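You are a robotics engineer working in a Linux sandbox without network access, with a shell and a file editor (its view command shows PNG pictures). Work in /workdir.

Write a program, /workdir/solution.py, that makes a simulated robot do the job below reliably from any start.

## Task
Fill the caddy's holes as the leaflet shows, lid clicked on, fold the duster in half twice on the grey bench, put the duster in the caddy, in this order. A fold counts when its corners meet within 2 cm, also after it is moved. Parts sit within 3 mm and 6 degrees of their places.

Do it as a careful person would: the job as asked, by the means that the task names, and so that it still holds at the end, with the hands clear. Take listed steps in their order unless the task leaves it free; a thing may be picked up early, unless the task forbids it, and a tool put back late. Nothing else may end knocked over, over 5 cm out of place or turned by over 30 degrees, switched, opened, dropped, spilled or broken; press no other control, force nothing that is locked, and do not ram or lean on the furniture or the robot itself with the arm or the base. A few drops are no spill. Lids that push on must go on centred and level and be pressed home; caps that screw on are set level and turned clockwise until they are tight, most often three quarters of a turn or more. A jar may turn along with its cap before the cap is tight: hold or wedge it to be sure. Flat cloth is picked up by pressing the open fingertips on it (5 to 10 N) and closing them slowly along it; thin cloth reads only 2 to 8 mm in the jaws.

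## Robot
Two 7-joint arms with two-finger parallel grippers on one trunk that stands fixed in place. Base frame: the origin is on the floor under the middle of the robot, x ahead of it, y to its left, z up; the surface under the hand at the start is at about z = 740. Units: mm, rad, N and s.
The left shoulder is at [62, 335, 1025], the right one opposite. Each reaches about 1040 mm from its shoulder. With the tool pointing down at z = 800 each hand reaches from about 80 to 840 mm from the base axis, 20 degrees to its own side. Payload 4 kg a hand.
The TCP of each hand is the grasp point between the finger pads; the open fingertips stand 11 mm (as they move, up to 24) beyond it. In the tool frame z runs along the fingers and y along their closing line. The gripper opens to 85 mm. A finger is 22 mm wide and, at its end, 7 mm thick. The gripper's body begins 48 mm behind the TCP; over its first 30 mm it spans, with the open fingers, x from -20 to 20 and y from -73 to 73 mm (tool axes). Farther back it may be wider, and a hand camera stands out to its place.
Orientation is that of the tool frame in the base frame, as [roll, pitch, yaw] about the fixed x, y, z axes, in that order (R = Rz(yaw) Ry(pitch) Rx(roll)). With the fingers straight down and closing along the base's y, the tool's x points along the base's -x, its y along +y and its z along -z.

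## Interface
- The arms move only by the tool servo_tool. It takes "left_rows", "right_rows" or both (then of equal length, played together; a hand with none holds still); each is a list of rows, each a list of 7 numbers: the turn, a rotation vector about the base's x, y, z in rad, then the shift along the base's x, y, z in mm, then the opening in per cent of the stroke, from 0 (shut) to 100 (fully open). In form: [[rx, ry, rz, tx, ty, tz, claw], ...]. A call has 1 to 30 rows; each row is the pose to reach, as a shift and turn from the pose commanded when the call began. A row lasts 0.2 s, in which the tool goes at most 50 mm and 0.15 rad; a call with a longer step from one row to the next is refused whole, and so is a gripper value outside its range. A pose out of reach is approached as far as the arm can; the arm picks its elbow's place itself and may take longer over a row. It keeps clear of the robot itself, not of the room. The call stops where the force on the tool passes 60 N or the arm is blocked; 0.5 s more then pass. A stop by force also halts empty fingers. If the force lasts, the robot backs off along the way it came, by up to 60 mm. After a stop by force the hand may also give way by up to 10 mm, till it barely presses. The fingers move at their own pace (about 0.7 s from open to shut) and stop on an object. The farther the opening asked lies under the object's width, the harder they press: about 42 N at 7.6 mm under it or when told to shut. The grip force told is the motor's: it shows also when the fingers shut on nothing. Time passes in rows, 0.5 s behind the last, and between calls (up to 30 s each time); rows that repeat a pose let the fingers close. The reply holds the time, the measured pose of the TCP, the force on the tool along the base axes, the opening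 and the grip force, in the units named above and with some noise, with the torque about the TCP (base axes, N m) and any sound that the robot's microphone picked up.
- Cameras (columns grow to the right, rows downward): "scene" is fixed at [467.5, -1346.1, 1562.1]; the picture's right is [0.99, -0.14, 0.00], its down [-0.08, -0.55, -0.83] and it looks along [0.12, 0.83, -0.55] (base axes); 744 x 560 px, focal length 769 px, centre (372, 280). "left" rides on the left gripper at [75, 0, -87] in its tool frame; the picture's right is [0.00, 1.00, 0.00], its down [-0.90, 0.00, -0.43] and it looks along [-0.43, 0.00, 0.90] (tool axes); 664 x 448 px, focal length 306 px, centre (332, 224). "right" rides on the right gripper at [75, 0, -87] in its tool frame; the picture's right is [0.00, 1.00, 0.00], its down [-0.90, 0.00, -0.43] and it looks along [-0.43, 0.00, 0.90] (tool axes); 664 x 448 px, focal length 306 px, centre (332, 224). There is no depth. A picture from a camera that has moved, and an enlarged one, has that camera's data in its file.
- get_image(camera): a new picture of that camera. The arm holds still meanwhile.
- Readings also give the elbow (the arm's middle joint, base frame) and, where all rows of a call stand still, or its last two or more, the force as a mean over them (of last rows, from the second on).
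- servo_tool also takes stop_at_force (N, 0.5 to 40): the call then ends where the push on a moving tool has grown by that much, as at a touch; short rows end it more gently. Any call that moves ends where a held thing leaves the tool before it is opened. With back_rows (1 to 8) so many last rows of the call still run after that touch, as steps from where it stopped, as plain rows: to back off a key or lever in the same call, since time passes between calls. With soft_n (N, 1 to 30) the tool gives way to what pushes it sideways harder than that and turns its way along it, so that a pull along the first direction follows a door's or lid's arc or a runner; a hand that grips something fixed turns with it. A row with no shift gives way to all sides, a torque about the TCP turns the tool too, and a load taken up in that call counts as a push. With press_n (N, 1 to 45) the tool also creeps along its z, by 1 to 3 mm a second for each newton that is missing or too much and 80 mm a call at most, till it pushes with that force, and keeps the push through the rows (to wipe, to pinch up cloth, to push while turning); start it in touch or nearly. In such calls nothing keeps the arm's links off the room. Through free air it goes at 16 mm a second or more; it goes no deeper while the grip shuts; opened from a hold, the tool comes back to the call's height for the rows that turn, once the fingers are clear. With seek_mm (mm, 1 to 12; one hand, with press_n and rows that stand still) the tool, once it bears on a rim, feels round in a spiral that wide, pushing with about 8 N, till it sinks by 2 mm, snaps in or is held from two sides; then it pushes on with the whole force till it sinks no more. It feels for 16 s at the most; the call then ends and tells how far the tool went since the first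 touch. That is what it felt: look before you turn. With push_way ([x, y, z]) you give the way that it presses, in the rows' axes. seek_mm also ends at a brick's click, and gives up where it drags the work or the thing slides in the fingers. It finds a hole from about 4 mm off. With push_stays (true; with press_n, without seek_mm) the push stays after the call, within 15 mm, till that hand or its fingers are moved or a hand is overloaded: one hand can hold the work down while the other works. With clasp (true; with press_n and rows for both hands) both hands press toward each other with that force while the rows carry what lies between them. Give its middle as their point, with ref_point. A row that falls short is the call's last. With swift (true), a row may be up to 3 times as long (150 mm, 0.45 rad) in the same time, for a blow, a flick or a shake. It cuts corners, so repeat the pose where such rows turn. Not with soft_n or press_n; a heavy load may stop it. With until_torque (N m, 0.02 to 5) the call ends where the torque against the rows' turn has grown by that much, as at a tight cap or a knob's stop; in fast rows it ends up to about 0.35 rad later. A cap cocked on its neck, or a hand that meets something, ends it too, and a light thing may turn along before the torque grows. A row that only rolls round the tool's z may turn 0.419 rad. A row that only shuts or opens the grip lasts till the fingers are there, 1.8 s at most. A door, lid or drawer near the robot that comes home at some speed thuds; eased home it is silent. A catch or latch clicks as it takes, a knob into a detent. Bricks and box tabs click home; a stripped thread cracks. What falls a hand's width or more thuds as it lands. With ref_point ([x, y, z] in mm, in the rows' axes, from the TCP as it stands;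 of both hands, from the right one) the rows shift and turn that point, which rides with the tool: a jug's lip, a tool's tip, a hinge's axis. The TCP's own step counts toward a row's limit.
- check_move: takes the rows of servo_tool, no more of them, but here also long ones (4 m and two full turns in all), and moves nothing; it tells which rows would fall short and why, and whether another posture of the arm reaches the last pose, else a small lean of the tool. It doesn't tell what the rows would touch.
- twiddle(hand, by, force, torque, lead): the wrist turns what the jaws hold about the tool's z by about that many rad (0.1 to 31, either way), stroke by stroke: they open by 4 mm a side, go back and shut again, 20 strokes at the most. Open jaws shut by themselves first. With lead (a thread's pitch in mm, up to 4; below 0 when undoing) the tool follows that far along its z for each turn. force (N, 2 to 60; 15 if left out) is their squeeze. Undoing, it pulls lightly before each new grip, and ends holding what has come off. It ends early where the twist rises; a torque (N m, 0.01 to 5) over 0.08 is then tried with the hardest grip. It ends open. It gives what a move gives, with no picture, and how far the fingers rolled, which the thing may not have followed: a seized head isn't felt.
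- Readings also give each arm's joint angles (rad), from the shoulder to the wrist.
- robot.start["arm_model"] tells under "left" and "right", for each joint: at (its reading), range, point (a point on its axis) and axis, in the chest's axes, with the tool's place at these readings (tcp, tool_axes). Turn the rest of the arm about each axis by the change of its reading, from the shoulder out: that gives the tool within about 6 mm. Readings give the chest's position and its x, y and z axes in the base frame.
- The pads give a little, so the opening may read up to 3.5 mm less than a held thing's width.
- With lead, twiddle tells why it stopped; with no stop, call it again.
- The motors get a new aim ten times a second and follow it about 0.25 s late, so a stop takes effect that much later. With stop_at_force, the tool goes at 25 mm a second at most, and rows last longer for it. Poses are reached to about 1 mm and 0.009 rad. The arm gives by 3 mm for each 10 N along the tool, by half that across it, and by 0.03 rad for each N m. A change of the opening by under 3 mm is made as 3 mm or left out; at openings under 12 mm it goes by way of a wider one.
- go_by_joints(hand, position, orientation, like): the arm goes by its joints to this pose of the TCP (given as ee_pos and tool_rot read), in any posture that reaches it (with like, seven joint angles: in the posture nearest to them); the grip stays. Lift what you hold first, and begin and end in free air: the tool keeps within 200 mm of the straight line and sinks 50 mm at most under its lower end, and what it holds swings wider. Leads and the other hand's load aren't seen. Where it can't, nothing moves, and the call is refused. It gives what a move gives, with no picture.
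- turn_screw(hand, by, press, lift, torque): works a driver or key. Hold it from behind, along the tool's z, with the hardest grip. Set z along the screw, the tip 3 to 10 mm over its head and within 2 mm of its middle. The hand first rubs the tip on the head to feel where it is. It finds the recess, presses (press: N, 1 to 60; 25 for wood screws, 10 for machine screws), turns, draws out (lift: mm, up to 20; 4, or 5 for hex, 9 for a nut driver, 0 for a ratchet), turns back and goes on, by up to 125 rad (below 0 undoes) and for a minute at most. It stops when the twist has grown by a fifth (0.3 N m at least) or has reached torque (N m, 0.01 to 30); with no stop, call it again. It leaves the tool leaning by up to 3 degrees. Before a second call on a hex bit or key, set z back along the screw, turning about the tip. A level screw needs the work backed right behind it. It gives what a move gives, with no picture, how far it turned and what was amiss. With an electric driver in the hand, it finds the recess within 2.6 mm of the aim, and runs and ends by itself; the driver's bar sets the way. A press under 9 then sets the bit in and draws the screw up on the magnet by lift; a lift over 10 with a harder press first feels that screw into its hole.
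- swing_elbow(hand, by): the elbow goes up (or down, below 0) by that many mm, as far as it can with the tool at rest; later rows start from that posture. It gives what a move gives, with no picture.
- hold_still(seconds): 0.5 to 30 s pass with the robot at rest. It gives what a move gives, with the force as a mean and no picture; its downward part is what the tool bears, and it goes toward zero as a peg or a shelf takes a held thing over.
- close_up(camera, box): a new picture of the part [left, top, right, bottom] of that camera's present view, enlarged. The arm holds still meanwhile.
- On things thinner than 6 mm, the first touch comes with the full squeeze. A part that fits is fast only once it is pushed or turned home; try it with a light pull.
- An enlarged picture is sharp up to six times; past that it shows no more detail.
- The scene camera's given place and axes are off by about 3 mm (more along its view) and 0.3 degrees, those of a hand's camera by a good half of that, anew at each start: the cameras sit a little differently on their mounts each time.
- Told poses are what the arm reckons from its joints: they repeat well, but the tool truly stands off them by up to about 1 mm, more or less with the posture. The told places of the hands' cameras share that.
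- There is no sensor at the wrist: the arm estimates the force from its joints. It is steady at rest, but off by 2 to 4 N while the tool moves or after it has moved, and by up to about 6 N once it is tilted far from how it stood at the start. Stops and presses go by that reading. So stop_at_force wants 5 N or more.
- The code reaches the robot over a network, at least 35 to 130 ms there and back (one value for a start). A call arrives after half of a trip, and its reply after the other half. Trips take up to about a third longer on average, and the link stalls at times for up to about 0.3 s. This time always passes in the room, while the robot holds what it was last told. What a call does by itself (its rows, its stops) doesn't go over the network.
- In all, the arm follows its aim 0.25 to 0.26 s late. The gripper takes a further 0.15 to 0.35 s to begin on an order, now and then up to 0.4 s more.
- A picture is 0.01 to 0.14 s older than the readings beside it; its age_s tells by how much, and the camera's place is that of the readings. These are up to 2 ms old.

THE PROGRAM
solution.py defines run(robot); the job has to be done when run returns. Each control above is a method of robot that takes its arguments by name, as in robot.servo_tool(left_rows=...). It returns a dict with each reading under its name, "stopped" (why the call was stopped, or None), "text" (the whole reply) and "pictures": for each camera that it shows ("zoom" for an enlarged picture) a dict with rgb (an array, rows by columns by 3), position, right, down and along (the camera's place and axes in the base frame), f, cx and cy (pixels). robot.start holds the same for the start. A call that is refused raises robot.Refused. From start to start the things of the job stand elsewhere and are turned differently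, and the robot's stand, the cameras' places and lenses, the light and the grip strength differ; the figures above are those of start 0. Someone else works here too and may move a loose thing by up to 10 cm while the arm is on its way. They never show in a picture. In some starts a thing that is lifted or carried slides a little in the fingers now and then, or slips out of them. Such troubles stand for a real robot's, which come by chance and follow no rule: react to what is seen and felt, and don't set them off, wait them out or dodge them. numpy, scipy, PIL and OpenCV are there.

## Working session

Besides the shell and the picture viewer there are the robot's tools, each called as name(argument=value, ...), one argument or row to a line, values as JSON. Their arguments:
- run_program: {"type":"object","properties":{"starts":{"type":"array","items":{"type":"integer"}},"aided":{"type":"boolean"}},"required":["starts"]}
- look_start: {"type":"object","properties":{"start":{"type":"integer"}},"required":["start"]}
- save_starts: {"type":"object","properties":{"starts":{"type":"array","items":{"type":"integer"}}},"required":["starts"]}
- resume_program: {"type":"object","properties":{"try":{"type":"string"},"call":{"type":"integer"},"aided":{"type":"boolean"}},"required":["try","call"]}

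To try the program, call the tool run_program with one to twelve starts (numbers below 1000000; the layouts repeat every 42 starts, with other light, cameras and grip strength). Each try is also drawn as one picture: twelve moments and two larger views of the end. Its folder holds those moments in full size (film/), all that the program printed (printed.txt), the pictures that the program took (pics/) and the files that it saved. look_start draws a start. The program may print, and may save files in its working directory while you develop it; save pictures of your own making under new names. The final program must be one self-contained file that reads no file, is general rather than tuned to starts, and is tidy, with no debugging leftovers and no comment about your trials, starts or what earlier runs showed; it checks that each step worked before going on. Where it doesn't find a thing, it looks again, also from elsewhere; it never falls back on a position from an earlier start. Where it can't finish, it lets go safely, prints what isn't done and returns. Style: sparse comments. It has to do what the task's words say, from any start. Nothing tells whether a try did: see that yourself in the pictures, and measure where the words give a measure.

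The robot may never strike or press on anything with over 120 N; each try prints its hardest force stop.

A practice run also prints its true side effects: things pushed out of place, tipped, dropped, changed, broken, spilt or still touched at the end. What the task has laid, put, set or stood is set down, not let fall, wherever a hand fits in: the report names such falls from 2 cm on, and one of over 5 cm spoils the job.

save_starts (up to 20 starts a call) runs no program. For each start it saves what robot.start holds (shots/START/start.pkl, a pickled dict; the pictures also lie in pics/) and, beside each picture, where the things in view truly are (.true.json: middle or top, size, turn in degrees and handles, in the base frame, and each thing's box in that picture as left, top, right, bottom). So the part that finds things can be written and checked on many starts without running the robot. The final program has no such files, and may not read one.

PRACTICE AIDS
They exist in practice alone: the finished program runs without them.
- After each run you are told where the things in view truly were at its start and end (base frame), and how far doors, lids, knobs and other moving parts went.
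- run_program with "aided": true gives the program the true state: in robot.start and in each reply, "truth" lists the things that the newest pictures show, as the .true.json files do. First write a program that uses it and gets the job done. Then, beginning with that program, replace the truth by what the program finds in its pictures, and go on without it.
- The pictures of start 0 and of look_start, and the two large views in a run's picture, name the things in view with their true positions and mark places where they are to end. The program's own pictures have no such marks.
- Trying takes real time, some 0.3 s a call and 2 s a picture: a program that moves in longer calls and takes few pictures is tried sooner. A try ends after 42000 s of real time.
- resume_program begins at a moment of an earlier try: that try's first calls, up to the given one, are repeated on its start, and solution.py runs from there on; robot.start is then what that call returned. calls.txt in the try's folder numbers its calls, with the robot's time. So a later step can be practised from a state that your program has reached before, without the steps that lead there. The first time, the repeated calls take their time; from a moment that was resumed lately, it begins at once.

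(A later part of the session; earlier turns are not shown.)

```bash
cd /workdir && cat src/d_parts.py
```

```text
PITCHES = (0.0, 0.2, -0.2, 0.4, -0.35, 0.6)
CAN_TOP = CADDY_FLOOR + 42
LID_SEAT = CADDY_FLOOR + 34.5
HOVER = 56.0
PAD_MIDDLE = 12 * UP


def grip_point(name, pose, axes):
    """Where the TCP is when it holds a part that rests in this pose."""
    width, height, depth = GRIPS[name]
    above_ground = width / 2 if is_lying(pose[1]) else height
    depth = min(depth, (above_ground - 1.5 - 9 * abs(axes[2, 0])) / -axes[2, 2])
    return pose[0] + height * pose[1][:, 2] - (fingertip(width) - depth) * axes[:, 2]


def headroom(name, axes):
    """How far a hand rises from its grip to be clear of a part."""
    return (GRIPS[name][0] / 2 if is_lying(axes) else SIZES[name][1] - GRIPS[name][1]) + 42


def heading_of(axes):
    return bearing(across(axes[:, 1]))


def slipped(hold, axes, slid, tilt):
    """A hold after the part has slid down and tipped between the pads."""
    spin = turn(np.multiply.outer(tilt, [0, 1, 0]))
    origin = hold[0] - np.multiply.outer(slid, axes[2]) - PAD_MIDDLE
    return PAD_MIDDLE + (spin @ origin[..., None])[..., 0], spin @ hold[1]


def cheapest(options):
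    best = min(options, key=lambda option: option[0], default=None)
    if best is None:
        raise Failed("the arms have no way to do it")
    return best


class Filler:
    """Puts the parts into the caddy. A hold is a part's pose in the tool frame."""

    def __init__(self, place):
        self.place, self.rig = place, place.rig
        self.hand = self.part = self.hold = self.source = self.lost_at = None
        self.fell = self.upside_down = False
        self.empty, self.fitted, self.tilt = [], set(), 0.0

    def seat(self, name):
        if name == "lid":
            return at(self.place.parts["can"][0], LID_SEAT), turn(self.place.caddy[2] * UP)
        return at(out_of(self.place.caddy, HOLES[name]), CADDY_FLOOR), turn(self.place.caddy[2] * UP)

    def stance(self, hand, name, pose, pitch, turns=None, seated=False):
        """The cost and the tool axes of the best way to hold a part in this pose, headed by one of turns from its yaw."""
        place = self.place
        outward, yaw = bearing(pose[0] - SHOULDER[hand]), row_of(name, *pose)[2]
        balls = hand_balls(GRIPS[name][0] + (10 if seated else 22))
        parked = placed(hand_balls(STROKE), *PARK[OTHER[hand]])
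        options = [(math.inf, None)]
        for swing in turns or np.arange(0, 6.28, math.pi / (2 if name == "bar" else 12)):
            axes = tool_axes(yaw + swing, pitch)
            pos = grip_point(name, pose, axes)
            effort = max(strain(hand, pos, axes), strain(hand, at(pos, 890), axes))
            if effort >= 1:
                continue
            swept = np.concatenate([placed(balls, pos + z * UP, axes) for z in (0, 25, 60)])
            room = place.clearance(swept, (name, "can") if pose[0][2] > BLOCK_TOP + 12 else (name,), parked)
            if room > 1.5:
                cost = 1.5 * effort ** 2 + 0.15 * abs(wrap(yaw + swing - outward)) + max(0, 12 - room) / 5
                options.append((cost + max(0, 10 - place.heap_distance(swept)) / 6 + 0.3 * seated * abs(math.sin(swing)), axes))
        return cheapest(options)

    def carry_plan(self, hand, name, source, goal, seated=False, turns=None, pitches=PITCHES, tip_by=0.0):
        """The cheapest (cost, hand, axes to pick with, axes to put down with) between two poses."""
        best = (math.inf, hand, None, None)
        for pitch in pitches:
            if 3 * abs(pitch) < best[0]:
                cost, pick = self.stance(hand, name, source, pitch, turns)
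                if cost < math.inf:
                    more, put = self.stance(hand, name, goal, pitch + tip_by, None if tip_by else turns, seated)
                    best = cheapest([best, (cost + more + 3 * abs(pitch), hand, pick, put)])
        return best

    def free_spots(self, name):
        """Free places on the bench that both hands get at, the best first."""
        place = self.place
        spots = lattice(np.arange(320, 700, 20), np.arange(-260, 460, 20), [BENCH_Z])
        room = place.room_on_bench(spots) + 25
        for other, (origin, _) in place.parts.items():
            if other != name:
                room = np.minimum(room, np.linalg.norm(spots[:, :2] - origin[:2], axis=1) - SIZES[other][0])
        if len(place.heap):
            room = np.minimum(room, np.linalg.norm(spots[:, None, :2] - place.heap, axis=2).min(1))
        far = np.max([np.linalg.norm(spots[:, :2] - SHOULDER[hand][:2], axis=1) for hand in HANDS], 0)
        cost = np.maximum(far - 600, 0) / 60 + np.maximum(130 - room, 0) / 30 + np.abs(spots[:, 1]) / 400
        return spots[room > 65][np.argsort(cost[room > 65])]

    def ways_onward(self, name):
        """Plans that take a standing part to its seat, or to where the other hand gets it."""
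        source, seat = self.place.parts[name], self.seat(name)
        plans = [(*self.carry_plan(hand, name, source, seat, True), None) for hand in HANDS]
        if cheapest(plans)[0] > 4:
            for spot, hand in itertools.product(self.free_spots(name)[:12:6], HANDS):
                last = nearer_hand(seat[0])
                goal = spot, turn(bearing(spot - SHOULDER[last]) * UP)
                cost, *first = self.carry_plan(hand, name, source, goal)
                if cost < math.inf and norm(spot - source[0]) > 40:
                    plans.append((cost + 2 + self.carry_plan(last, name, goal, seat, True)[0], *first, goal))
        return plans

    def ways_up(self, name):
        """Plans that stand a lying part up, or lay it where that can be done."""
        source, plans = self.place.parts[name], []
        for spot, hand in itertools.product(self.free_spots(name)[:24:8], HANDS):
            outward = bearing(spot - SHOULDER[hand])
            upright = spot, turn(outward * UP)
            laid = pose_of(resting(name, self.place.ground, True), at(spot, outward + math.pi))
            for swing, pitches, tip_by in ((math.pi, (0.9, 1.05), -math.pi / 2), (0.0, (-0.55, -0.7), math.pi / 2)):
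                plans.append((*self.carry_plan(hand, name, source, upright, False, [swing], pitches, tip_by), upright))
                cost, *rest = self.carry_plan(hand, name, source, laid, False, [swing])
                plans.append((cost + 8, *rest, laid))
        return plans

    def sight(self, hand, name, seated=False):
        """Looks closely at a resting part and takes its exact place."""
        place = self.place
        origin, axes = place.parts[name]
        lying, known = is_lying(axes), row_of(name, origin, axes)
        view = self.rig.peer(hand, origin + SIZES[name][1] * 0.6 * axes[:, 2], 55).without([], place.heap)
        poses = resting(name, place.ground, True) if lying else standing(origin[2])
        spin = 0.04 if lying else 0.07 * (name == "bar")
        rows = lattice(np.arange(-15, 16, 2.5), np.arange(-15, 16, 2.5), np.arange(-12, 13, 3) * spin if spin else [0])
        row, score = search(SHAPES[name].above(BLOCK_TOP - origin[2] if seated else -1), [view], poses, known + rows, (1, 1, spin), 1.5, 0.4, 2)
        note("sight", name, row, score, row - known)
        found = score > (0.2 if seated else 0.27)
        if found:
            place.parts[name] = pose_of(poses, row)
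        return found

    def settle(self, hand, pos, axes):
        """Takes out what is left between the hand and a pose."""
        rig = self.rig
        if norm(rig.pos(hand) - pos) > 0.35 or Rotation.from_matrix(rig.axes(hand) @ axes.T).magnitude() > 0.006:
            rig.move(hand, pos, axes, speed=40)

    def come_over(self, hand, name, pose, axes):
        above = grip_point(name, pose, axes) + headroom(name, pose[1]) * UP
        self.place.travel(hand, above, axes, claw=min(GRIPS[name][0] + 22, STROKE))

    def grasp(self, hand, name, pose, axes):
        rig, pos = self.rig, grip_point(name, pose, axes)
        rig.move(hand, at(pos, rig.pos(hand)[2] - 15), axes)
        rig.move(hand, pos, axes, speed=60, stop_at_force=12)
        if rig.pos(hand)[2] > pos[2] + 4:
            raise Failed(f"the fingers met something at the {name}")
        self.settle(hand, pos, axes)
        rig.jaws({hand: GRIPS[name][0] - 10}, 4)
        note("grip", name, rig.width(hand), rig.state[hand + "_finger_force"], rig.pos(hand) - pos)
        self.check_grip(name)

    def pick(self, hand, name, axes):
        place, rig, planned = self.place, self.rig, self.place.parts[name]
        self.come_over(hand, name, planned, axes)
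        if not self.sight(hand, name):
            raise Failed(f"the {name} is not where it was")
        pose = place.parts[name]
        axes = pose[1] @ planned[1].T @ axes
        self.grasp(hand, name, pose, axes)
        del place.parts[name]
        self.source, self.tilt = (pose, axes), 0.0
        self.hold = rig.axes(hand).T @ (pose[0] - rig.pos(hand)) * [1, 0, 1], axes.T @ pose[1]
        rig.shift(hand, 26 * UP, speed=80)

    def holds(self, name):
        return abs(self.rig.width(self.hand) - GRIPS[name][0] + 1) < 3.5 and self.rig.claw[self.hand] < GRIPS[name][0] - 5

    def check_grip(self, name):
        if not self.holds(name):
            raise Failed(f"the {name} is not in the jaws")

    def held_pose(self, hand):
        return self.rig.pos(hand) + self.rig.axes(hand) @ self.hold[0], self.rig.axes(hand) @ self.hold[1]

    def carry(self, hand, name, origin, axes):
        """Brings the held part to a place and makes up for how it has moved in the fingers; gives the hand's axes."""
        rig, height = self.rig, SIZES[name][1]
        self.check_grip(name)
        axes = axes @ hinge(1, -self.tilt)
        load = np.concatenate([part_balls(name, self.hold[0] - sunk * axes[2], self.hold[1]) for sunk in (0, height / 4)])
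        self.place.travel(hand, origin - axes @ self.hold[0], axes, load=load)
        self.check_grip(name)
        slid, tilt = self.sight_hold(hand, name)
        if slid or tilt:
            self.hold, self.tilt, axes = slipped(self.hold, axes, slid, tilt), self.tilt + tilt, axes @ hinge(1, -tilt)
            rig.reach({hand: [(origin - axes @ self.hold[0], axes)]}, speed=60)
        return axes

    def sight_hold(self, hand, name):
        """How far the held part has slid down and tipped in the fingers."""
        pos, axes, height = self.rig.pos(hand), self.rig.axes(hand), SIZES[name][1]
        origin, own = self.held_pose(hand)
        view = self.rig.peer(hand, origin + 0.6 * height * own[:, 2], 50)
        view.open = np.ones_like(view.open)
        tilts = [0] if name in ("can", "lid") else np.arange(-11, 12) * 0.04
        slid, tilt, x, y = lattice(np.arange(-4, 0.55 * height, 1), tilts, (-1, 0, 1), (-0.6, 0, 0.6)).T
        origins, turned = slipped(self.hold, axes, slid, tilt)
        poses = pos + (origins + np.c_[x, y, 0 * x]) @ axes.T, axes @ turned
        scores = SHAPES[name].edge_score([view], *poses, 0.5) * (1 + SHAPES[name].tone_score([view], *poses))
        moved = (slid > 2) | (np.abs(tilt) > 0.05)
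        best = np.argmax(scores * (1 - 0.08 * moved - 0.004 * np.abs(slid) - 0.02 * np.abs(x)))
        note("slide", name, slid[best], tilt[best], scores[best] / 2, true_hold(self.rig, hand, name, origin, own))
        return moved[best] * max(slid[best], 0), tilt[best] * (abs(tilt[best]) > 0.05)

    def sight_caddy(self, hand, name, held):
        """Takes the caddy's exact place from a close view of its holes."""
        place = self.place
        view = self.rig.peer(hand, at(self.seat(name)[0], BLOCK_TOP), 95).without([held] + place.hulls())
        shape = block_shape(PARTS[PARTS.index(name):])
        hole = at(HOLES[name], 0)
        poses = standing(lambda rows: BENCH_Z + rows[:, 3], pivot=hole)
        start = np.array([*out_of(place.caddy, hole)[:2], place.caddy[2], 0])
        rows = start + lattice(np.arange(-12, 13, 3), np.arange(-12, 13, 3), (-0.04, 0, 0.04), [0])
        matches = [search(shape, [view], poses, some, (1, 1, 0.01, 1), 2, 0.5, 2) for some in (start[None], rows)]
        row, score = max(matches, key=lambda match: match[1])
        note("block", name, (row - start) * [1, 1, 57.3, 1], score, shape.edge_score([view], *poses(row[None]), 0.5))
        if score < 0.2 or shape.edge_score([view], *poses(row[None]), 0.5)[0] < 0.48 or abs(row[3]) > 5:
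            raise Failed("the caddy is not where it was")
        place.set_caddy(at(pose_of(poses, row)[0], row[2]))

    def sight_can(self, hand, held):
        origin, axes = self.seat("can")
        view = self.rig.peer(hand, at(origin, CAN_TOP), 55).without([held])
        rim = Shape([(25, 0), (25, 1)]).ring(25, 0, 60, 1).spot("cream", [(8, 0, -4), (0, 12, -4), (0, -12, -4)])
        rows = at(origin, 0) + lattice(np.arange(-12, 13, 2), np.arange(-12, 13, 2), [0])
        row, score = search(rim, [view], standing(CAN_TOP), rows, (1, 1, 0), 1.2, 0.4, 1)
        note("rim", row[:2] - origin[:2], score)
        if score < 0.3:
            raise Failed("the open can is not where it was")
        self.place.parts["can"] = at(row, origin[2]), axes

    def hover_offset(self, name, axes):
        """From its target to where a held part leaves the camera a free view of it."""
        radius, height = SIZES[name]
        ahead, eye = at(way(heading_of(axes)), 0), axes @ (CAMERA_AT - self.hold[0])
        hidden = max(radius + (radius - eye @ ahead) * (HOVER + z) / (eye[2] - z) for z in (0, height))
        return HOVER * UP - (hidden + radius + 8) * ahead

    def insert(self, hand, name, axes):
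        place, rig = self.place, self.rig
        planned = place.caddy[2]
        mouth = CAN_TOP if name == "lid" else BLOCK_TOP
        axes = self.carry(hand, name, at(self.seat(name)[0], mouth) + self.hover_offset(name, axes), axes)
        held = part_hull(name, *self.held_pose(hand), 3)
        if name == "lid":
            self.sight_can(hand, held)
        else:
            self.sight_caddy(hand, name, held)
        axes, seat = turn((place.caddy[2] - planned) * UP) @ axes, self.seat(name)
        home = seat[0] - axes @ self.hold[0]
        entry = home + (mouth - seat[0][2]) * UP
        rig.move(hand, at(home, rig.pos(hand)[2]), axes, speed=90)
        rig.move(hand, entry + 4 * UP, axes, speed=60, stop_at_force=12)
        self.check_grip(name)
        if rig.pos(hand)[2] > entry[2] + 8:
            raise Failed(f"the {name} met something on its way down")
        self.settle(hand, entry + 4 * UP, axes)
        rig.sounds = ""
        rig.move(hand, entry - 6 * UP, axes, speed=15)
        on_rim = rig.pos(hand)[2] > entry[2] - 2.7
        note("entry", name, rig.pos(hand) - entry, rig.force(hand))
        self.check_grip(name)
        if on_rim:
            rig.shift(hand, 3 * UP)
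            self.feel_round(hand)
        elif name != "lid":
            rig.shift(hand, (home[2] - rig.pos(hand)[2]) * UP, speed=20)
        note("home", name, rig.pos(hand) - home, rig.force(hand))
        if rig.pos(hand)[2] > home[2] + (5.5 if name == "lid" else 8):
            self.upside_down = self.fell and name == "lid"
            raise Failed(f"the {name} did not go into its hole")
        self.let_go(hand, name, seat)
        if name == "lid":
            self.press_lid(hand, axes)
        if not self.is_seated(hand, name) and self.missing([name]):
            self.square_up(name)

    def square_up(self, name):
        """Squeezes a part that leans in its hole upright, across the block and then along it."""
        seat = self.seat(name)
        self.hand = hand = nearer_hand(seat[0])
        stances = [cheapest([self.stance(hand, name, seat, pitch, (swing, swing + math.pi), True) for pitch in PITCHES])
                   for swing in (0, math.pi / 2)]
        if name == "lid" or cheapest(stances)[1] is None:
            raise Failed(f"the {name} does not sit in its place")
        for _, axes in stances:
            if axes is not None and name not in self.place.parts:
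                self.place.parts[name] = seat
                self.come_over(hand, name, seat, axes)
                self.open_wide(hand, name, grip_point(name, seat, axes))
                self.grasp(hand, name, seat, axes)
                self.let_go(hand, name, seat)
                self.is_seated(hand, name)
        self.place.parts.setdefault(name, seat)

    def is_seated(self, hand, name):
        parts, seat = self.place.parts, self.seat(name)
        parts[name] = seat
        note("seated?", name, tz(self.rig, name))
        if not self.sight(hand, name, True) or norm(parts[name][0] - seat[0]) > (9 if name == "lid" else 4.5):
            del parts[name]
        return name in parts

    def missing(self, names):
        """Those of these parts that no slanting look at the block shows in their places."""
        place = self.place
        for tilt in (0.4, 0.3, -0.3):
            if names:
                middle, slant = out_of(place.caddy, HOLES["stick"]), across(way(place.caddy[2]))
                hand = nearer_hand(middle)
                place.overlook(middle, 280, slant=tilt * slant * math.copysign(1, slant @ (middle - SHOULDER[hand][:2])))
                names = [name for name in names if not self.is_seated(hand, name)]
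            if names:
                place.seek_caddy()
        return names

    def feel_round(self, hand):
        self.rig.jaws({hand: self.rig.claw[hand]}, 2, press_n=8, seek_mm=4, push_way=[0, 0, -1])

    def press_lid(self, hand, axes):
        """Presses the middle of the lid with the fingertips, harder and harder till it clicks."""
        rig = self.rig
        clear = rig.pos(hand)
        corner = [-7 * np.sign(round(axes[2, 0], 1)), 0, fingertip(12)]
        touch = self.place.parts["lid"][0] + 12.5 * UP - axes @ corner
        rig.jaws({hand: 12}, 2)
        rig.move(hand, touch + 8 * UP, axes, speed=70)
        rig.move(hand, touch + 2 * UP, axes, speed=12)
        for force in (8, 15, 22, 30, 38, 45):
            if force == 15 and rig.pos(hand)[2] > touch[2] + 3.5:
                self.feel_round(hand)
            if force <= 15 or "snap" not in rig.sounds:
                rig.jaws({hand: 12}, 2, press_n=force, push_way=[0, 0, -1])
                note("press", force, rig.pos(hand) - touch, rig.force(hand), rig.sounds)
        rig.shift(hand, 15 * UP, speed=40)
        rig.move(hand, clear, axes, claw=70)
        if "snap" not in rig.sounds:
            self.upside_down = self.fell
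            raise Failed("the lid did not click on")

    def open_wide(self, hand, name, pos):
        """Opens the jaws for a part as far as there is room with the hand at this place."""
        widths = GRIPS[name][0] + np.array([10, 18, 26])
        rooms = np.array([self.place.clearance(placed(hand_balls(width), pos, self.rig.axes(hand)), [name]) for width in widths])
        self.rig.jaws({hand: widths[rooms > min(rooms[0], 5) - 0.3].max()}, 3)

    def let_go(self, hand, name, pose):
        self.open_wide(hand, name, self.rig.pos(hand))
        self.place.parts[name] = pose
        self.rig.shift(hand, headroom(name, pose[1]) * UP, speed=60)

    def set_down(self, hand, name, pose, axes):
        axes = self.carry(hand, name, pose[0] + 30 * UP, axes)
        self.rig.move(hand, pose[0] - axes @ self.hold[0] - 2 * UP, axes, speed=25, stop_at_force=10)
        self.let_go(hand, name, (pose[0], axes @ self.hold[1]))

    def turn_over(self, giver, name, spot):
        """Passes the held part to the other hand, which takes it by its other end and stands it on the spot."""
        place, rig, taker = self.place, self.rig, OTHER[giver]
        width, height, depth = GRIPS[name]
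        pitch = math.asin(self.source[1][2, 0]) + math.pi / 2
        self.carry(giver, name, at((min(spot[0], 520), 0), 930), tool_axes(-SIDE[giver] * math.pi / 2, pitch))
        axes = leaning(0.0, [0, SIDE[giver] * math.pi / 2])
        foot = fingertip(width) - depth + height
        pos = self.held_pose(giver)[0] - (foot - SIZES[name][1]) * axes[:, 2]
        place.travel(taker, pos - 90 * axes[:, 2], axes, claw=width + 20)
        rig.move(taker, pos, axes, speed=60)
        rig.jaws({taker: width - 10}, 4)
        if abs(rig.width(taker) - width) > 4:
            rig.jaws({taker: STROKE})
            rig.shift(taker, -90 * axes[:, 2])
            raise Failed(f"the {name} could not be passed from hand to hand")
        rig.jaws({giver: width + 20}, 3)
        rig.shift(giver, -90 * rig.axes(giver)[:, 2])
        self.hand, self.hold, self.tilt = taker, (foot * UP, tool_axes(0.0).T), 0.0
        self.source, self.upside_down = ((spot, np.eye(3)), tool_axes(0.0)), False
        place.park(giver)
        self.set_down(taker, name, *self.source)

    def ways_aside(self, name):
        """Plans that stand a part on a free spot."""
        goals = [(spot, np.eye(3)) for spot in self.free_spots(None)[:12:6]]
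        return [(*self.carry_plan(hand, name, self.place.parts[name], goal), goal) for goal in goals for hand in HANDS]

    def advance(self, name):
        """Carries a part one stage on its way, or a neighbour out of the way; tells whether the part is in its place."""
        parts = self.place.parts
        plans = [(*plan, name) for plan in (self.ways_up if is_lying(parts[name][1]) else self.ways_onward)(name)]
        for other in PARTS[PARTS.index(name) + 1:]:
            blocked = all(plan[0] == math.inf for plan in plans)
            if blocked and other in parts and not is_lying(parts[other][1]) and norm(parts[other][0] - parts[name][0]) < 110:
                plans += [(*plan, other) for plan in self.ways_aside(other)]
        cost, hand, pick, put, goal, name = cheapest(plans + [(math.inf, None, None, None, None, name)])
        note("plan", name, np.array([p[0] for p in plans]), hand, goal is None)
        if cost == math.inf:
            raise Failed(f"no hand can take the {name} to its place")
        self.hand, self.part = hand, name
        self.place.park(OTHER[hand])
        self.pick(hand, name, pick)
        if self.upside_down:
            self.turn_over(hand, name, self.free_spots(name)[0])
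        elif goal is not None:
            self.set_down(hand, name, goal, put)
        else:
            self.insert(hand, name, put)
            return True
        return False

    def recover(self, name):
        """Frees the hand after a trouble, and forgets where the part is unless it is in sight."""
        place, rig, hand = self.place, self.rig, self.hand
        if name not in place.parts:
            self.lost_at = rig.pos(hand)
        rig.shift(hand, max(0.0, 850 - rig.pos(hand)[2]) * UP, speed=60)
        if self.holds(name) and name not in place.parts:
            with contextlib.suppress(Failed):
                self.set_down(hand, name, *self.source)
                self.lost_at = None
        self.fell |= name not in place.parts
        if name in place.parts and not self.sight(hand, name):
            self.forget(name)
        place.seek_caddy()

    def forget(self, name):
        spot = row_of(name, *self.place.parts.pop(name))[:2]
        self.empty.append(spot)
        self.lost_at = spot if self.lost_at is None else self.lost_at

    def fit(self, name):
        self.lost_at, self.empty, self.fell, self.upside_down = None, [], False, False
        for _ in range(20):
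            self.hand = None
            if name not in self.place.parts:
                self.place.seek_part(name, self.lost_at, self.empty)
            try:
                if self.advance(name):
                    self.fitted.add(name)
                    return
            except Failed as trouble:
                print(f"{trouble}; trying again")
                note("TROUBLE", trouble)
                if self.hand is None:
                    self.forget(name)
                else:
                    with contextlib.suppress(Failed):
                        self.recover(self.part)
        raise Failed(f"the {name} could not be put in its place")

    def fill(self):
        """Fits the parts in the leaflet's order, and again those that are then not seen in their places."""
        for _ in range(3):
            for name in PARTS:
                if name not in self.fitted:
                    self.fit(name)
            for name in self.missing(PARTS[1:]):
                try:
                    self.square_up(name)
                except Failed:
                    self.fitted.remove(name)
            if len(self.fitted) == len(PARTS):
                return
        raise Failed("the parts do not stay in their places")
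```

```bash
cd /workdir && cut -c1-170 runs/094_start33/notes.txt | sed -n 12,50p; echo; cut -c1-200 runs/094_start36/notes.txt | awk -F'[[ ]' '$2>=106' | head -40
```

```text
[10 t13] spot brush False [ 750.8 -136.4    0. ] 0.41
[10 t13] plan can [inf  3.] right True
[13 t28] sight can [727.   15.7   0. ] 0.65 [ 0.05 -0.9   0.  ]
[17 t34] grip can 51.70 38.20 [0.41 0.57 0.65]
[19 t38]   >> stopped in row 12 (right hand): the held thing left the tool; the commanded pose is now the measured one
[19 t38] TROUBLE the load left the fingers
[22 t41] caddy [ 681.2 -348.2    0.9] 0.69
[26 t47] spot can False [704.7 -79.4   0. ] 0.66
[26 t47] spot can True [705.4 -79.7   3. ] 0.24
[26 t47] plan can [inf 2.1] right True
[28 t53] sight can [702.8 -80.6   0. ] 0.10 [-1.83 -1.16  0.  ]
[28 t53] TROUBLE the can is not where it was
[30 t54] sight can [702.2 -80.4   0. ] 0.12 [-2.47 -0.99  0.  ]
[32 t57] caddy [ 681.7 -348.1    0.9] 0.69
[36 t63] spot can False [703.5 -79.5   0. ] 0.55
[36 t63] spot can True [ 698.  -116.     1.5] 0.14
[40 t69] spot can False [704.1 -81.7   0. ] 0.60
[40 t69] spot can True [730.7 122.5   5.6] 0.22
[45 t81] spot can False [506.1 128.2   0. ] 0.05
[45 t81] spot can True [707.2 124.2   5.4] 0.21
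[49 t90] spot can False [ 708.2 -344.     0. ] 0.05
[49 t90] spot can True [ 518.2 -297.8    5.6] 0.17
[53 t98] spot can False [701.8 -80.2   0. ] 0.70
[53 t98] spot can True [718.  192.4   2.2] 0.12
[57 t108] spot can False [747.7 113.1   0. ] 0.03
[57 t108] spot can True [767.5 270.    0.1] 0.19
[62 t118] spot can False [ 723.  -361.6    0. ] 0.07
[62 t118] spot can True [ 668.9 -187.8    4. ] 0.18
[66 t125] spot can False [702.6 -79.6   0. ] 0.58
[66 t125] spot can True [706.  -74.6   4. ] 0.20
[70 t132] spot can False [704.1 -81.6   0. ] 0.61
[70 t132] spot can True [731.1 122.8   5.6] 0.21
[75 t143] spot can False [535.5 163.2   0. ] 0.30
[75 t143] spot can True [482.1 594.3   4.6] 0.06
[79 t151] spot can False [ 730. -312.    0.] 0.06
[79 t151] spot can True [ 516.2 -300.     5.6] 0.18
[84 t165] spot can False [702.2 -80.1   0. ] 0.68
[84 t165] spot can True [717.6 191.5   2.3] 0.12
[88 t172] spot can False [706.9 129.    0. ] 0.08

[107 t178] sight brush [443.5 452.9   0. ] 0.42 [-0.3   0.16  0.  ]
[111 t185] grip brush 20.90 29.80 [-0.45 -0.28 -0.02]
[114 t191] slide brush 25.00 -0.44 0.53 TRUE(tool) [-0.4 -0.3 34.7] tilt 1 pitch 0.0
[116 t194] block brush [  1.55   2.91  -0.12 -15.28] 0.66 [0.66]
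[116 t194] TROUBLE the caddy is not where it was
[118 t198] ROUTE fault left 0 51.76 [437.9 451.4 843.4] [-0.21  0.94 -0.15  0.97 -0.34  1.26  1.7 ]
[119 t200] ROUTE fault left 1 51.74 [437.9 451.4 843.4] [-0.22  0.94 -0.15  0.97 -0.33  1.26  1.69]
[120 t202] ROUTE fault left 2 51.74 [437.9 451.4 843.4] [-0.22  0.94 -0.15  0.97 -0.33  1.26  1.69]
[122 t205] caddy [601.1 182.1   1.7] 0.61
[126 t210] spot brush False [689.6 163.9   0. ] 0.16
[126 t210] spot brush True [718.  126.4   3.3] 0.43
[126 t210] plan brush [inf inf inf inf inf inf inf inf inf inf inf inf inf inf inf inf inf inf inf inf inf inf inf inf] left False
[126 t210] TROUBLE no hand can take the brush to its place
[130 t214] spot brush False [689.9 163.8   0. ] 0.17
[130 t214] spot brush True [717.9 128.8   3.4] 0.41
[134 t220] spot brush False [621.8 523.1   0. ] 0.11
[134 t220] spot brush True [615.5 568.2   5.6] 0.29
[138 t227] spot brush False [329.6 463.7   0. ] 0.13
[138 t227] spot brush True [619.3 656.6   3.1] 0.17
[142 t235] spot brush False [692.8  78.    0. ] 0.19
[142 t235] spot brush True [690.6 121.5   4.8] 0.37
[142 t235] plan brush [inf inf inf inf inf inf inf inf inf inf inf inf inf inf inf inf inf inf inf inf inf inf inf inf] left False
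[142 t235] TROUBLE no hand can take the brush to its place
[146 t240] spot brush False [688.6 163.7   0. ] 0.16
[146 t240] spot brush True [717.  133.2   3.4] 0.41
[150 t246] spot brush False [615.6 503.9   0. ] 0.12
[150 t246] spot brush True [616.  569.4   5.6] 0.30
[154 t254] spot brush False [331.3 464.5   0. ] 0.14
[154 t254] spot brush True [618.4 672.    2.5] 0.31
[158 t259] spot brush False [684.8 107.    0. ] 0.23
[158 t259] spot brush True [692.9 131.    5. ] 0.39
[158 t259] plan brush [inf inf inf inf inf inf inf inf inf inf inf inf inf inf inf inf inf inf inf inf inf inf inf inf] left False
[158 t259] TROUBLE no hand can take the brush to its place
[162 t266] spot brush False [690.3 163.6   0. ] 0.16
[162 t266] spot brush True [790.5 374.1   1.9] 0.35
[162 t266] plan brush [inf inf inf inf inf inf inf inf inf inf inf inf inf inf inf inf inf inf inf inf inf inf inf inf] left False
[162 t266] TROUBLE no hand can take the brush to its place
[166 t271] spot brush False [685.  235.1   0. ] 0.17
[166 t271] spot brush True [718.3 126.3   3.3] 0.39
[170 t277] spot brush False [643.3 550.    0. ] 0.10
```

```bash
cd /workdir && cat src/b_vision.py | sed -n 1,330p
```

```text
class View:
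    """A picture with its camera. Its tones are log red/green, blue/green and brightness against the bench."""

    def __init__(self, picture, cast=None):
        self.rgb = np.ascontiguousarray(picture["rgb"], np.uint8)
        self.origin = np.array(picture["position"], float)
        self.frame = np.array([picture["right"], picture["down"], picture["along"]], float).T
        self.f = float(picture["f"])
        self.centre = np.array([picture["cx"], picture["cy"]], float) - 0.5
        self.size = np.array(self.rgb.shape[1::-1])
        self.open = np.ones(self.rgb.shape[:2], np.float32)
        self.log = np.log(self.rgb.astype(np.float32) + 8)
        self.tensors = {}
        self.balance(cast)

    def balance(self, cast, bench=None):
        red, green, blue = cv2.split(cv2.GaussianBlur(self.log, (0, 0), 0.8))
        tones = np.dstack([red - green, blue - green, green])
        low, high = bench or ((400, -600), (800, 500))
        pixels = np.dstack(np.meshgrid(np.arange(0, self.size[0], 6), np.arange(0, self.size[1], 6)))
        ground = self.on_level(pixels, BENCH_Z)[..., :2]
        some = tones[::6, ::6]
        grey = np.all(np.abs(some[..., :2] - (0 if cast is None else cast)) < (0.14 if cast is None else 0.06), -1)
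        grey &= some[..., 2] > 4.2
        chosen = grey & np.all((ground > low) & (ground < high), -1)
        if chosen.sum() < 100:
            chosen = grey if grey.sum() >= 100 else np.ones_like(grey)
        usual = np.median(some[chosen], 0)
        self.cast = usual[:2] if cast is None else cast
        self.tones = tones - np.float32([*self.cast, usual[2]])

    def ride(self, pos, axes, width, offset):
        """Corrects the place of a hand's camera and blanks out its own fingers."""
        self.origin = self.origin + axes @ offset
        half, tip = width / 2, fingertip(width)
        boxes = [((-12, 12), (half - 1, half + 10), (tip - 40, tip + 1)),
                 ((-12, 12), (half, half + 16), (tip - 45, tip - 6)),
                 ((-19, 19), (half + 2, half + 36), (tip - 62, tip - 37)),
                 ((-20, 20), (0, 75), (-70, -47))]
        for box, side in itertools.product(boxes, (1, -1)):
            self.blank(pos + (lattice(*box) * [1, side, 1]) @ axes.T)

    def blank(self, points):
        """Leaves out the part of the picture that a convex thing with these points covers."""
        pixels = np.clip(self.project(points), -5000, 5000).astype(np.int32)
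        self.open = cv2.fillConvexPoly(self.open.copy(), cv2.convexHull(pixels), 0.0)

    def without(self, things, heap=()):
        """This view with these things left out, and the yellow that reaches these places on the bench."""
        view = copy.copy(self)
        if len(heap):
            labels = cv2.connectedComponents(cv2.dilate(self.yellow().astype(np.uint8), np.ones((3, 3))))[1]
            pixels = self.project(np.c_[heap, np.full(len(heap), BENCH_Z + 14)])
            columns, rows = pixels[np.all((pixels > 0) & (pixels < self.size - 1), 1)].astype(int).T
            view.open = self.open * ~(np.isin(labels, labels[rows, columns]) & (labels > 0))
        for points in things:
            if np.all((points - self.origin) @ self.frame[:, 2] > 5):
                view.blank(points)
        return view

    def yellow(self):
        """Where the picture shows the duster."""
        red, blue, light = cv2.split(self.tones)
        sure = (blue < -0.6) & (red < 0.4) & (light > -0.9) & (self.open > 0)
        likely = (blue < -0.33 - 0.3 * np.maximum(red - 0.1, 0)) & (red < 0.42)
        count, labels = cv2.connectedComponents(likely.astype(np.uint8), connectivity=4)
        votes = np.bincount(labels[sure], minlength=count)
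        return likely & (votes > max(30, 0.03 * votes.max()))[labels]

    def project(self, points):
        local = (np.asarray(points) - self.origin) @ self.frame
        return self.f * local[..., :2] / np.maximum(local[..., 2:], 1e-3) + self.centre

    def rays(self, pixels):
        flat = (np.asarray(pixels, float) - self.centre) / self.f
        return np.concatenate([flat, np.ones_like(flat[..., :1])], -1) @ self.frame.T

    def on_level(self, pixels, z):
        rays = self.rays(pixels)
        return self.origin + rays * (z - self.origin[2]) / np.minimum(rays[..., 2:], -1e-3)

    def scale(self, point):
        """Pixels to a millimetre at this point."""
        return self.f / max((np.asarray(point) - self.origin) @ self.frame[:, 2], 30.0)

    def shows(self, points):
        return sample(self.open, self.project(points)) > 0.9

    def tensor(self, blur):
        step = max(0, round(2 * math.log2(max(blur, 0.1) / 0.8)))
        if step not in self.tensors:
            blur = 0.8 * 2 ** (step / 2)
            fine = max(0.7, blur / 2)
            smooth = cv2.GaussianBlur(self.log, (0, 0), fine)
            gx, gy = (cv2.Sobel(smooth, cv2.CV_32F, i, 1 - i, scale=0.125) for i in (1, 0))
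            products = np.dstack([(a * b).mean(2) for a, b in ((gx, gx), (gx, gy), (gy, gy))])
            self.tensors[step] = cv2.GaussianBlur(products, (0, 0), blur) * 9 * math.hypot(fine, 0.8) * blur
        return self.tensors[step]


def sample(image, pixels):
    flat = np.clip(np.reshape(pixels, (-1, 2)), -9, 9999).astype(np.float32)
    padded = np.resize(flat, (-(-len(flat) // 500), 500, 2))
    values = cv2.remap(image, padded, None, cv2.INTER_LINEAR).reshape(-1, *image.shape[2:])
    return values[:len(flat)].reshape(np.shape(pixels)[:-1] + image.shape[2:])


TONES = {
    "red": ((0.55, -0.35, -1.5), (1.0, 0.05, 0.0)),
    "white": ((-0.04, -0.07, 0.3), (0.05, 0.04, 1.5)),
    "pale": ((-0.03, -0.14, 0.0), (0.06, 0.03, 1.5)),
    "cream": ((-0.02, -0.25, 0.25), (0.1, -0.04, 1.5)),
    "blue": ((-1.2, 0.15, -1.5), (-0.1, 0.9, 0.1)),
    "bristle": ((0.05, -0.24, -1.4), (0.16, -0.07, 0.0)),
    "brass": ((0.1, -0.9, -1.2), (0.3, -0.4, 0.4)),
    "handle": ((0.19, -0.4, -1.5), (0.5, -0.1, -0.1)),
    "steel": ((-0.03, -0.13, -0.4), (0.06, 0.04, 1.5)),
    "tray": ((0.08, -0.33, -0.3), (0.19, -0.19, 0.7)),
    "block": ((0.14, -0.26, -0.7), (0.42, -0.03, 0.1)),
    "bench": ((-0.04, -0.03, -0.5), (0.02, 0.08, 0.25)),
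}


def likeness(tones, low, high):
    outside = np.maximum(np.maximum(low - tones, tones - high), 0) / np.float32([0.04, 0.04, 0.15])
    return np.exp(-0.5 * (outside ** 2).sum(-1))


class Shape:
    """The edges and coloured spots of a thing, in a frame at the middle of its foot."""

    def __init__(self, profile=()):
        self.profile = np.array(profile, float)
        self.edges = np.zeros((0, 4, 3))
        self.spots = np.zeros((0, 4, 3))

    def edge(self, points, tangents, face, other_face):
        rows = np.stack(np.broadcast_arrays(points, tangents, face, other_face), 1)
        self.edges = np.concatenate([self.edges, rows])
        return self

    def line(self, a, b, count, face=UP, other_face=UP):
        a, b = np.array(a, float), np.array(b, float)
        return self.edge(a + np.outer((np.arange(count) + 0.5) / count, b - a), unit(b - a), face, other_face)

    def frame(self, middle, half, z, count):
        corners = [at(np.add(middle, np.multiply(half, s)), z) for s in ((1, 1), (-1, 1), (-1, -1), (1, -1))]
        for k in range(4):
            self.line(corners[k - 1], corners[k], count)
        return self

    def ring(self, radius, z, count, end=0, middle=(0, 0)):
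        """A circle on the side of a round thing (inside, for a radius below 0), or at its upper (1) or lower (-1) end."""
        out = np.array([at(way(a), 0) for a in (np.arange(count) + 0.5) * 2 * math.pi / count])
        return self.edge(at(middle, z) + radius * out, np.cross(UP, out), out, end * UP if end else out)

    def spot(self, tone, points, facing=UP):
        rows = np.stack(np.broadcast_arrays(np.atleast_2d(points), unit(facing), *TONES[tone]), 1)
        self.spots = np.concatenate([self.spots, rows])
        return self

    def above(self, z):
        """This shape without its edges under a height."""
        shape = copy.copy(self)
        shape.edges = self.edges[self.edges[:, 0, 2] > z]
        return shape

    def facing(self, view, origins, axes):
        """The camera's place in the thing's frame; a round thing is spun to face it."""
        eye = np.einsum("nij,ni->nj", axes, view.origin - origins)
        if not len(self.profile):
            return eye, axes
        spun = axes @ turn(np.outer(np.arctan2(eye[:, 1], eye[:, 0]), UP))
        return np.stack([np.hypot(eye[:, 0], eye[:, 1]), 0 * eye[:, 0], eye[:, 2]], 1), spun

    def covered(self, points, eye):
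        """Whether the top of a round thing hides these points."""
        if not len(self.profile):
            return np.zeros(points.shape[:2], bool)
        radius, top = self.profile[-1]
        sight = eye[:, None] - points
        share = (top - points[..., 2]) / np.maximum(sight[..., 2], 1e-3)
        crossing = points[..., :2] + share[..., None] * sight[..., :2]
        return (points[..., 2] < top - 12) & ((crossing ** 2).sum(-1) < (radius - 0.3) ** 2)

    def outline(self, view, origins, axes, every=1):
        eye, axes = self.facing(view, origins, axes)
        points, tangents, face, other_face = self.edges[::every].transpose(1, 0, 2)
        seen = np.maximum(eye @ face.T - (points * face).sum(1), eye @ other_face.T - (points * other_face).sum(1)) > 0
        points, tangents = (np.broadcast_to(a, (len(eye),) + a.shape) for a in (points, tangents))
        if len(self.profile) and self.profile[-1, 1] > 20:
            z = np.repeat(np.arange(4, self.profile[-1, 1] - 2, 6 * every), 2)
            radius = np.interp(z, self.profile[:, 1], self.profile[:, 0])
            angle = np.arccos(np.minimum(radius / np.maximum(eye[:, :1], 1e-3), 1)) * np.resize([1, -1], len(z))
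            sides = np.stack(np.broadcast_arrays(radius * np.cos(angle), radius * np.sin(angle), z), -1)
            points = np.concatenate([points, sides], 1)
            tangents = np.concatenate([tangents, np.broadcast_to(UP, sides.shape)], 1)
            seen = np.concatenate([seen, eye[:, :1] > radius + 0.1 * np.abs(eye[:, 2:])], 1)
        back = axes.transpose(0, 2, 1)
        return origins[:, None] + points @ back, tangents @ back, seen & ~self.covered(points, eye)

    def edge_votes(self, view, origins, axes, blur, every=1):
        points, tangents, seen = self.outline(view, origins, axes, every)
        pixels = view.project(points)
        dx, dy = np.moveaxis(view.project(points + tangents) - pixels, -1, 0)
        xx, xy, yy = np.moveaxis(sample(view.tensor(blur * view.scale(origins.mean(0))), pixels), -1, 0)
        crosswise = np.maximum(xx * dy * dy - 2 * xy * dx * dy + yy * dx * dx, 0) / (dx * dx + dy * dy + 1e-9)
        strength = np.maximum(np.sqrt(crosswise) - np.sqrt(np.maximum(xx + yy - crosswise, 0)), 0)
        weight = seen * sample(view.open, pixels)
        return (weight * strength / (strength + 0.15)).mean(1), weight.mean(1)

    def tone_votes(self, view, origins, axes):
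        eye, axes = self.facing(view, origins, axes)
        points, facing, low, high = self.spots.transpose(1, 0, 2)
        seen = eye @ facing.T - (points * facing).sum(1) > 0.2 * np.linalg.norm(eye, axis=1, keepdims=True)
        points = np.broadcast_to(points, (len(eye),) + points.shape)
        pixels = view.project(origins[:, None] + points @ axes.transpose(0, 2, 1))
        weight = (seen & ~self.covered(points, eye)) * sample(view.open, pixels)
        return (weight * likeness(sample(view.tones, pixels), low, high)).mean(1), weight.mean(1)

    def tone_score(self, views, origins, axes):
        votes, weight = np.sum([self.tone_votes(view, origins, axes) for view in views], 0)
        return votes / np.maximum(weight, 0.25)

    def edge_score(self, views, origins, axes, blur, every=1):
        votes, weight = np.sum([self.edge_votes(view, origins, axes, blur, every) for view in views], 0)
        return votes / np.maximum(weight, 0.2)

    def score(self, views, origins, axes, blur, every=1):
        return self.edge_score(views, origins, axes, blur, every) * (0.2 + 0.8 * self.tone_score(views, origins, axes))


def standing(z=BENCH_Z, rest=np.eye(3), pivot=(0, 0, 0)):
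    """Makes rows of x, y and yaw into poses of a thing with its pivot at height z, a number or a function of rows."""
    def poses(rows):
        axes = turn(np.outer(rows[:, 2], UP)) @ rest
        heights = z(rows) if callable(z) else np.full(len(rows), z)
        return np.c_[rows[:, :2], heights] - axes @ np.asarray(pivot, float), axes
    return poses


def lattice(*ranges):
    return np.stack(np.meshgrid(*ranges, indexing="ij"), -1).reshape(-1, len(ranges)).astype(float)


def refine(shape, views, poses, row, units, coarse, fine=0.5):
    """Climbs to the best pose near row, in steps and with a blur that shrink from coarse to fine."""
    near = [0, -0.5, 0.5, -1, 1, -1.7, 1.7][:{1: 7, 2: 7, 3: 5}.get(np.count_nonzero(units), 3)]
    moves = lattice(*[np.array(near) * u if u else [0] for u in units])
    row, step = np.array(row, float), float(coarse)
    for _ in range(60):
        judge = shape.score if step > 2.5 else shape.edge_score
        index = int(np.argmax(judge(views, *poses(row + 1.5 * step * moves), max(step, fine))))
        row = row + 1.5 * step * moves[index]
        if index == 0:
            step /= 2
            if step < fine / 10:
                break
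    return row, float(shape.score(views, *poses(row[None]), fine)[0])


def search(shape, views, poses, rows, units, coarse, fine=0.5, tries=3):
    """The best pose among and between these rows, and its score."""
    def in_chunks(function, some):
        return np.concatenate([function(*poses(c)) for c in np.array_split(some, len(some) // 4000 + 1)])

    tones = in_chunks(lambda *pose: shape.tone_score(views, *pose), rows)
    rows = rows[tones >= 0.7 * tones.max() - 0.05] if tones.max() > 0.15 else rows[:1]
    if len(rows) > 1500:
        rows = rows[np.argsort(-in_chunks(lambda *pose: shape.score(views, *pose, coarse, 4), rows))[:1500]]
    scores = in_chunks(lambda *pose: shape.score(views, *pose, coarse), rows)
    found = []
    while len(rows) and len(found) < tries:
        row = rows[np.argmax(scores)]
        found.append(refine(shape, views, poses, row, units, coarse, fine))
        apart = np.linalg.norm(rows[:, :2] - row[:2], axis=1) > 4 * coarse
        rows, scores = rows[apart], scores[apart]
    return max(found, key=lambda pair: pair[1])


PAD_BIAS = np.array([-0.1, 0.0, -0.2])
FRONT = (1, 0, 0)
BENCH_HALF = np.array([360.0, 620.0])
BLOCK_TOP, CADDY_FLOOR, TRAY_TOP = BENCH_Z + 22, BENCH_Z + 6, BENCH_Z + 34
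TRAY_MIDDLE = np.array([0.0, 42.0])
HOLES = {"can": np.array([-74.0, -113.0]), "stick": np.array([-8.0, -113.0]),
         "bar": np.array([43.0, -113.0]), "brush": np.array([90.0, -113.0])}


def bar_shape():
    shape = Shape().spot("red", [(x, y, 62) for x in (-7, 7) for y in (-7, 7)])
    for k in range(4):
        out, side = at(way(k * math.pi / 2), 0), at(way((k + 1) * math.pi / 2), 0)
        shape.line(11.7 * out - 10 * side + 61.7 * UP, 11.7 * out + 10 * side + 61.7 * UP, 5, out, UP)
        shape.line(11.7 * out - 10 * side + 0.3 * UP, 11.7 * out + 10 * side + 0.3 * UP, 4, out, -UP)
        shape.line(11.7 * (out + side), 11.7 * (out + side) + 62 * UP, 7, out, side)
        shape.spot("red", [12 * out + z * UP for z in (8, 30, 52)], out)
    return shape


def block_shape(holes=tuple(HOLES)):
    shape = Shape().spot("block", [(x, y, 22) for x in (-106, -36, 18, 68, 106) for y in (-145, -95)])
    shape.line((-113, -155, 22), (113, -155, 22), 16)
    for x in (-113, 113):
        shape.line((x, -155, 22), (x, -78, 22), 7)
    for name, radius, count in (("can", 27, 28), ("stick", 14, 20), ("brush", 9, 20)):
        if name in holes:
            shape.ring(radius, 22, count, 1, HOLES[name])
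    return shape.frame(HOLES["bar"], (13, 13), 22, 6) if "bar" in holes else shape


def caddy_shape():
    shape = block_shape().frame(TRAY_MIDDLE, (113, 113), 34, 12).frame(TRAY_MIDDLE, (105, 105), 34, 8)
    return shape.spot("tray", [(x, 42 + y, 6) for x in (-75, 0, 75) for y in (-75, 0, 75)])


def leaflet_point(x, rise):
    return np.array([x, -96 + 153 * rise, 5 + 259 * rise])


def leaflet_shape():
    shape, face = Shape(), unit([0, -259, 153])
    corners = [leaflet_point(*c) for c in ((-210, 0), (210, 0), (210, 1), (-210, 1))]
    for k in range(4):
        shape.line(corners[k - 1], corners[k], 14, face, face)
    return shape.spot("white", [leaflet_point(x, r) for x in (-195, -100, 0, 100, 195) for r in (0.05, 0.45, 0.93)], face)


def bench_shape():
    x, y = BENCH_HALF
```

```bash
cd /workdir && tar xf keep/094_33.tar; tar xf keep/094_36.tar; cat tmp/p.py; python3 tmp/p.py 3 520 094_start33 13 26 28 094_start36 114 116 126
```

```text
import sys; sys.path.insert(0,'/workdir/dev')
from env import *
ims=[]
for a in sys.argv[3:]:
    if 'start' in a: r=a; V=runviews(r); continue
    lo,_,hi=a.partition('-')
    for n in range(int(lo),int(hi or lo)+1):
        if n in V:
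            im=runview(r,n).rgb.copy(); cv2.putText(im,'%s %d'%(r[:3]+r[9:].rjust(3),n),(4,32),0,1.1,(255,0,255),2); ims.append(im)
sheet(ims,int(sys.argv[1]),int(sys.argv[2]))
```

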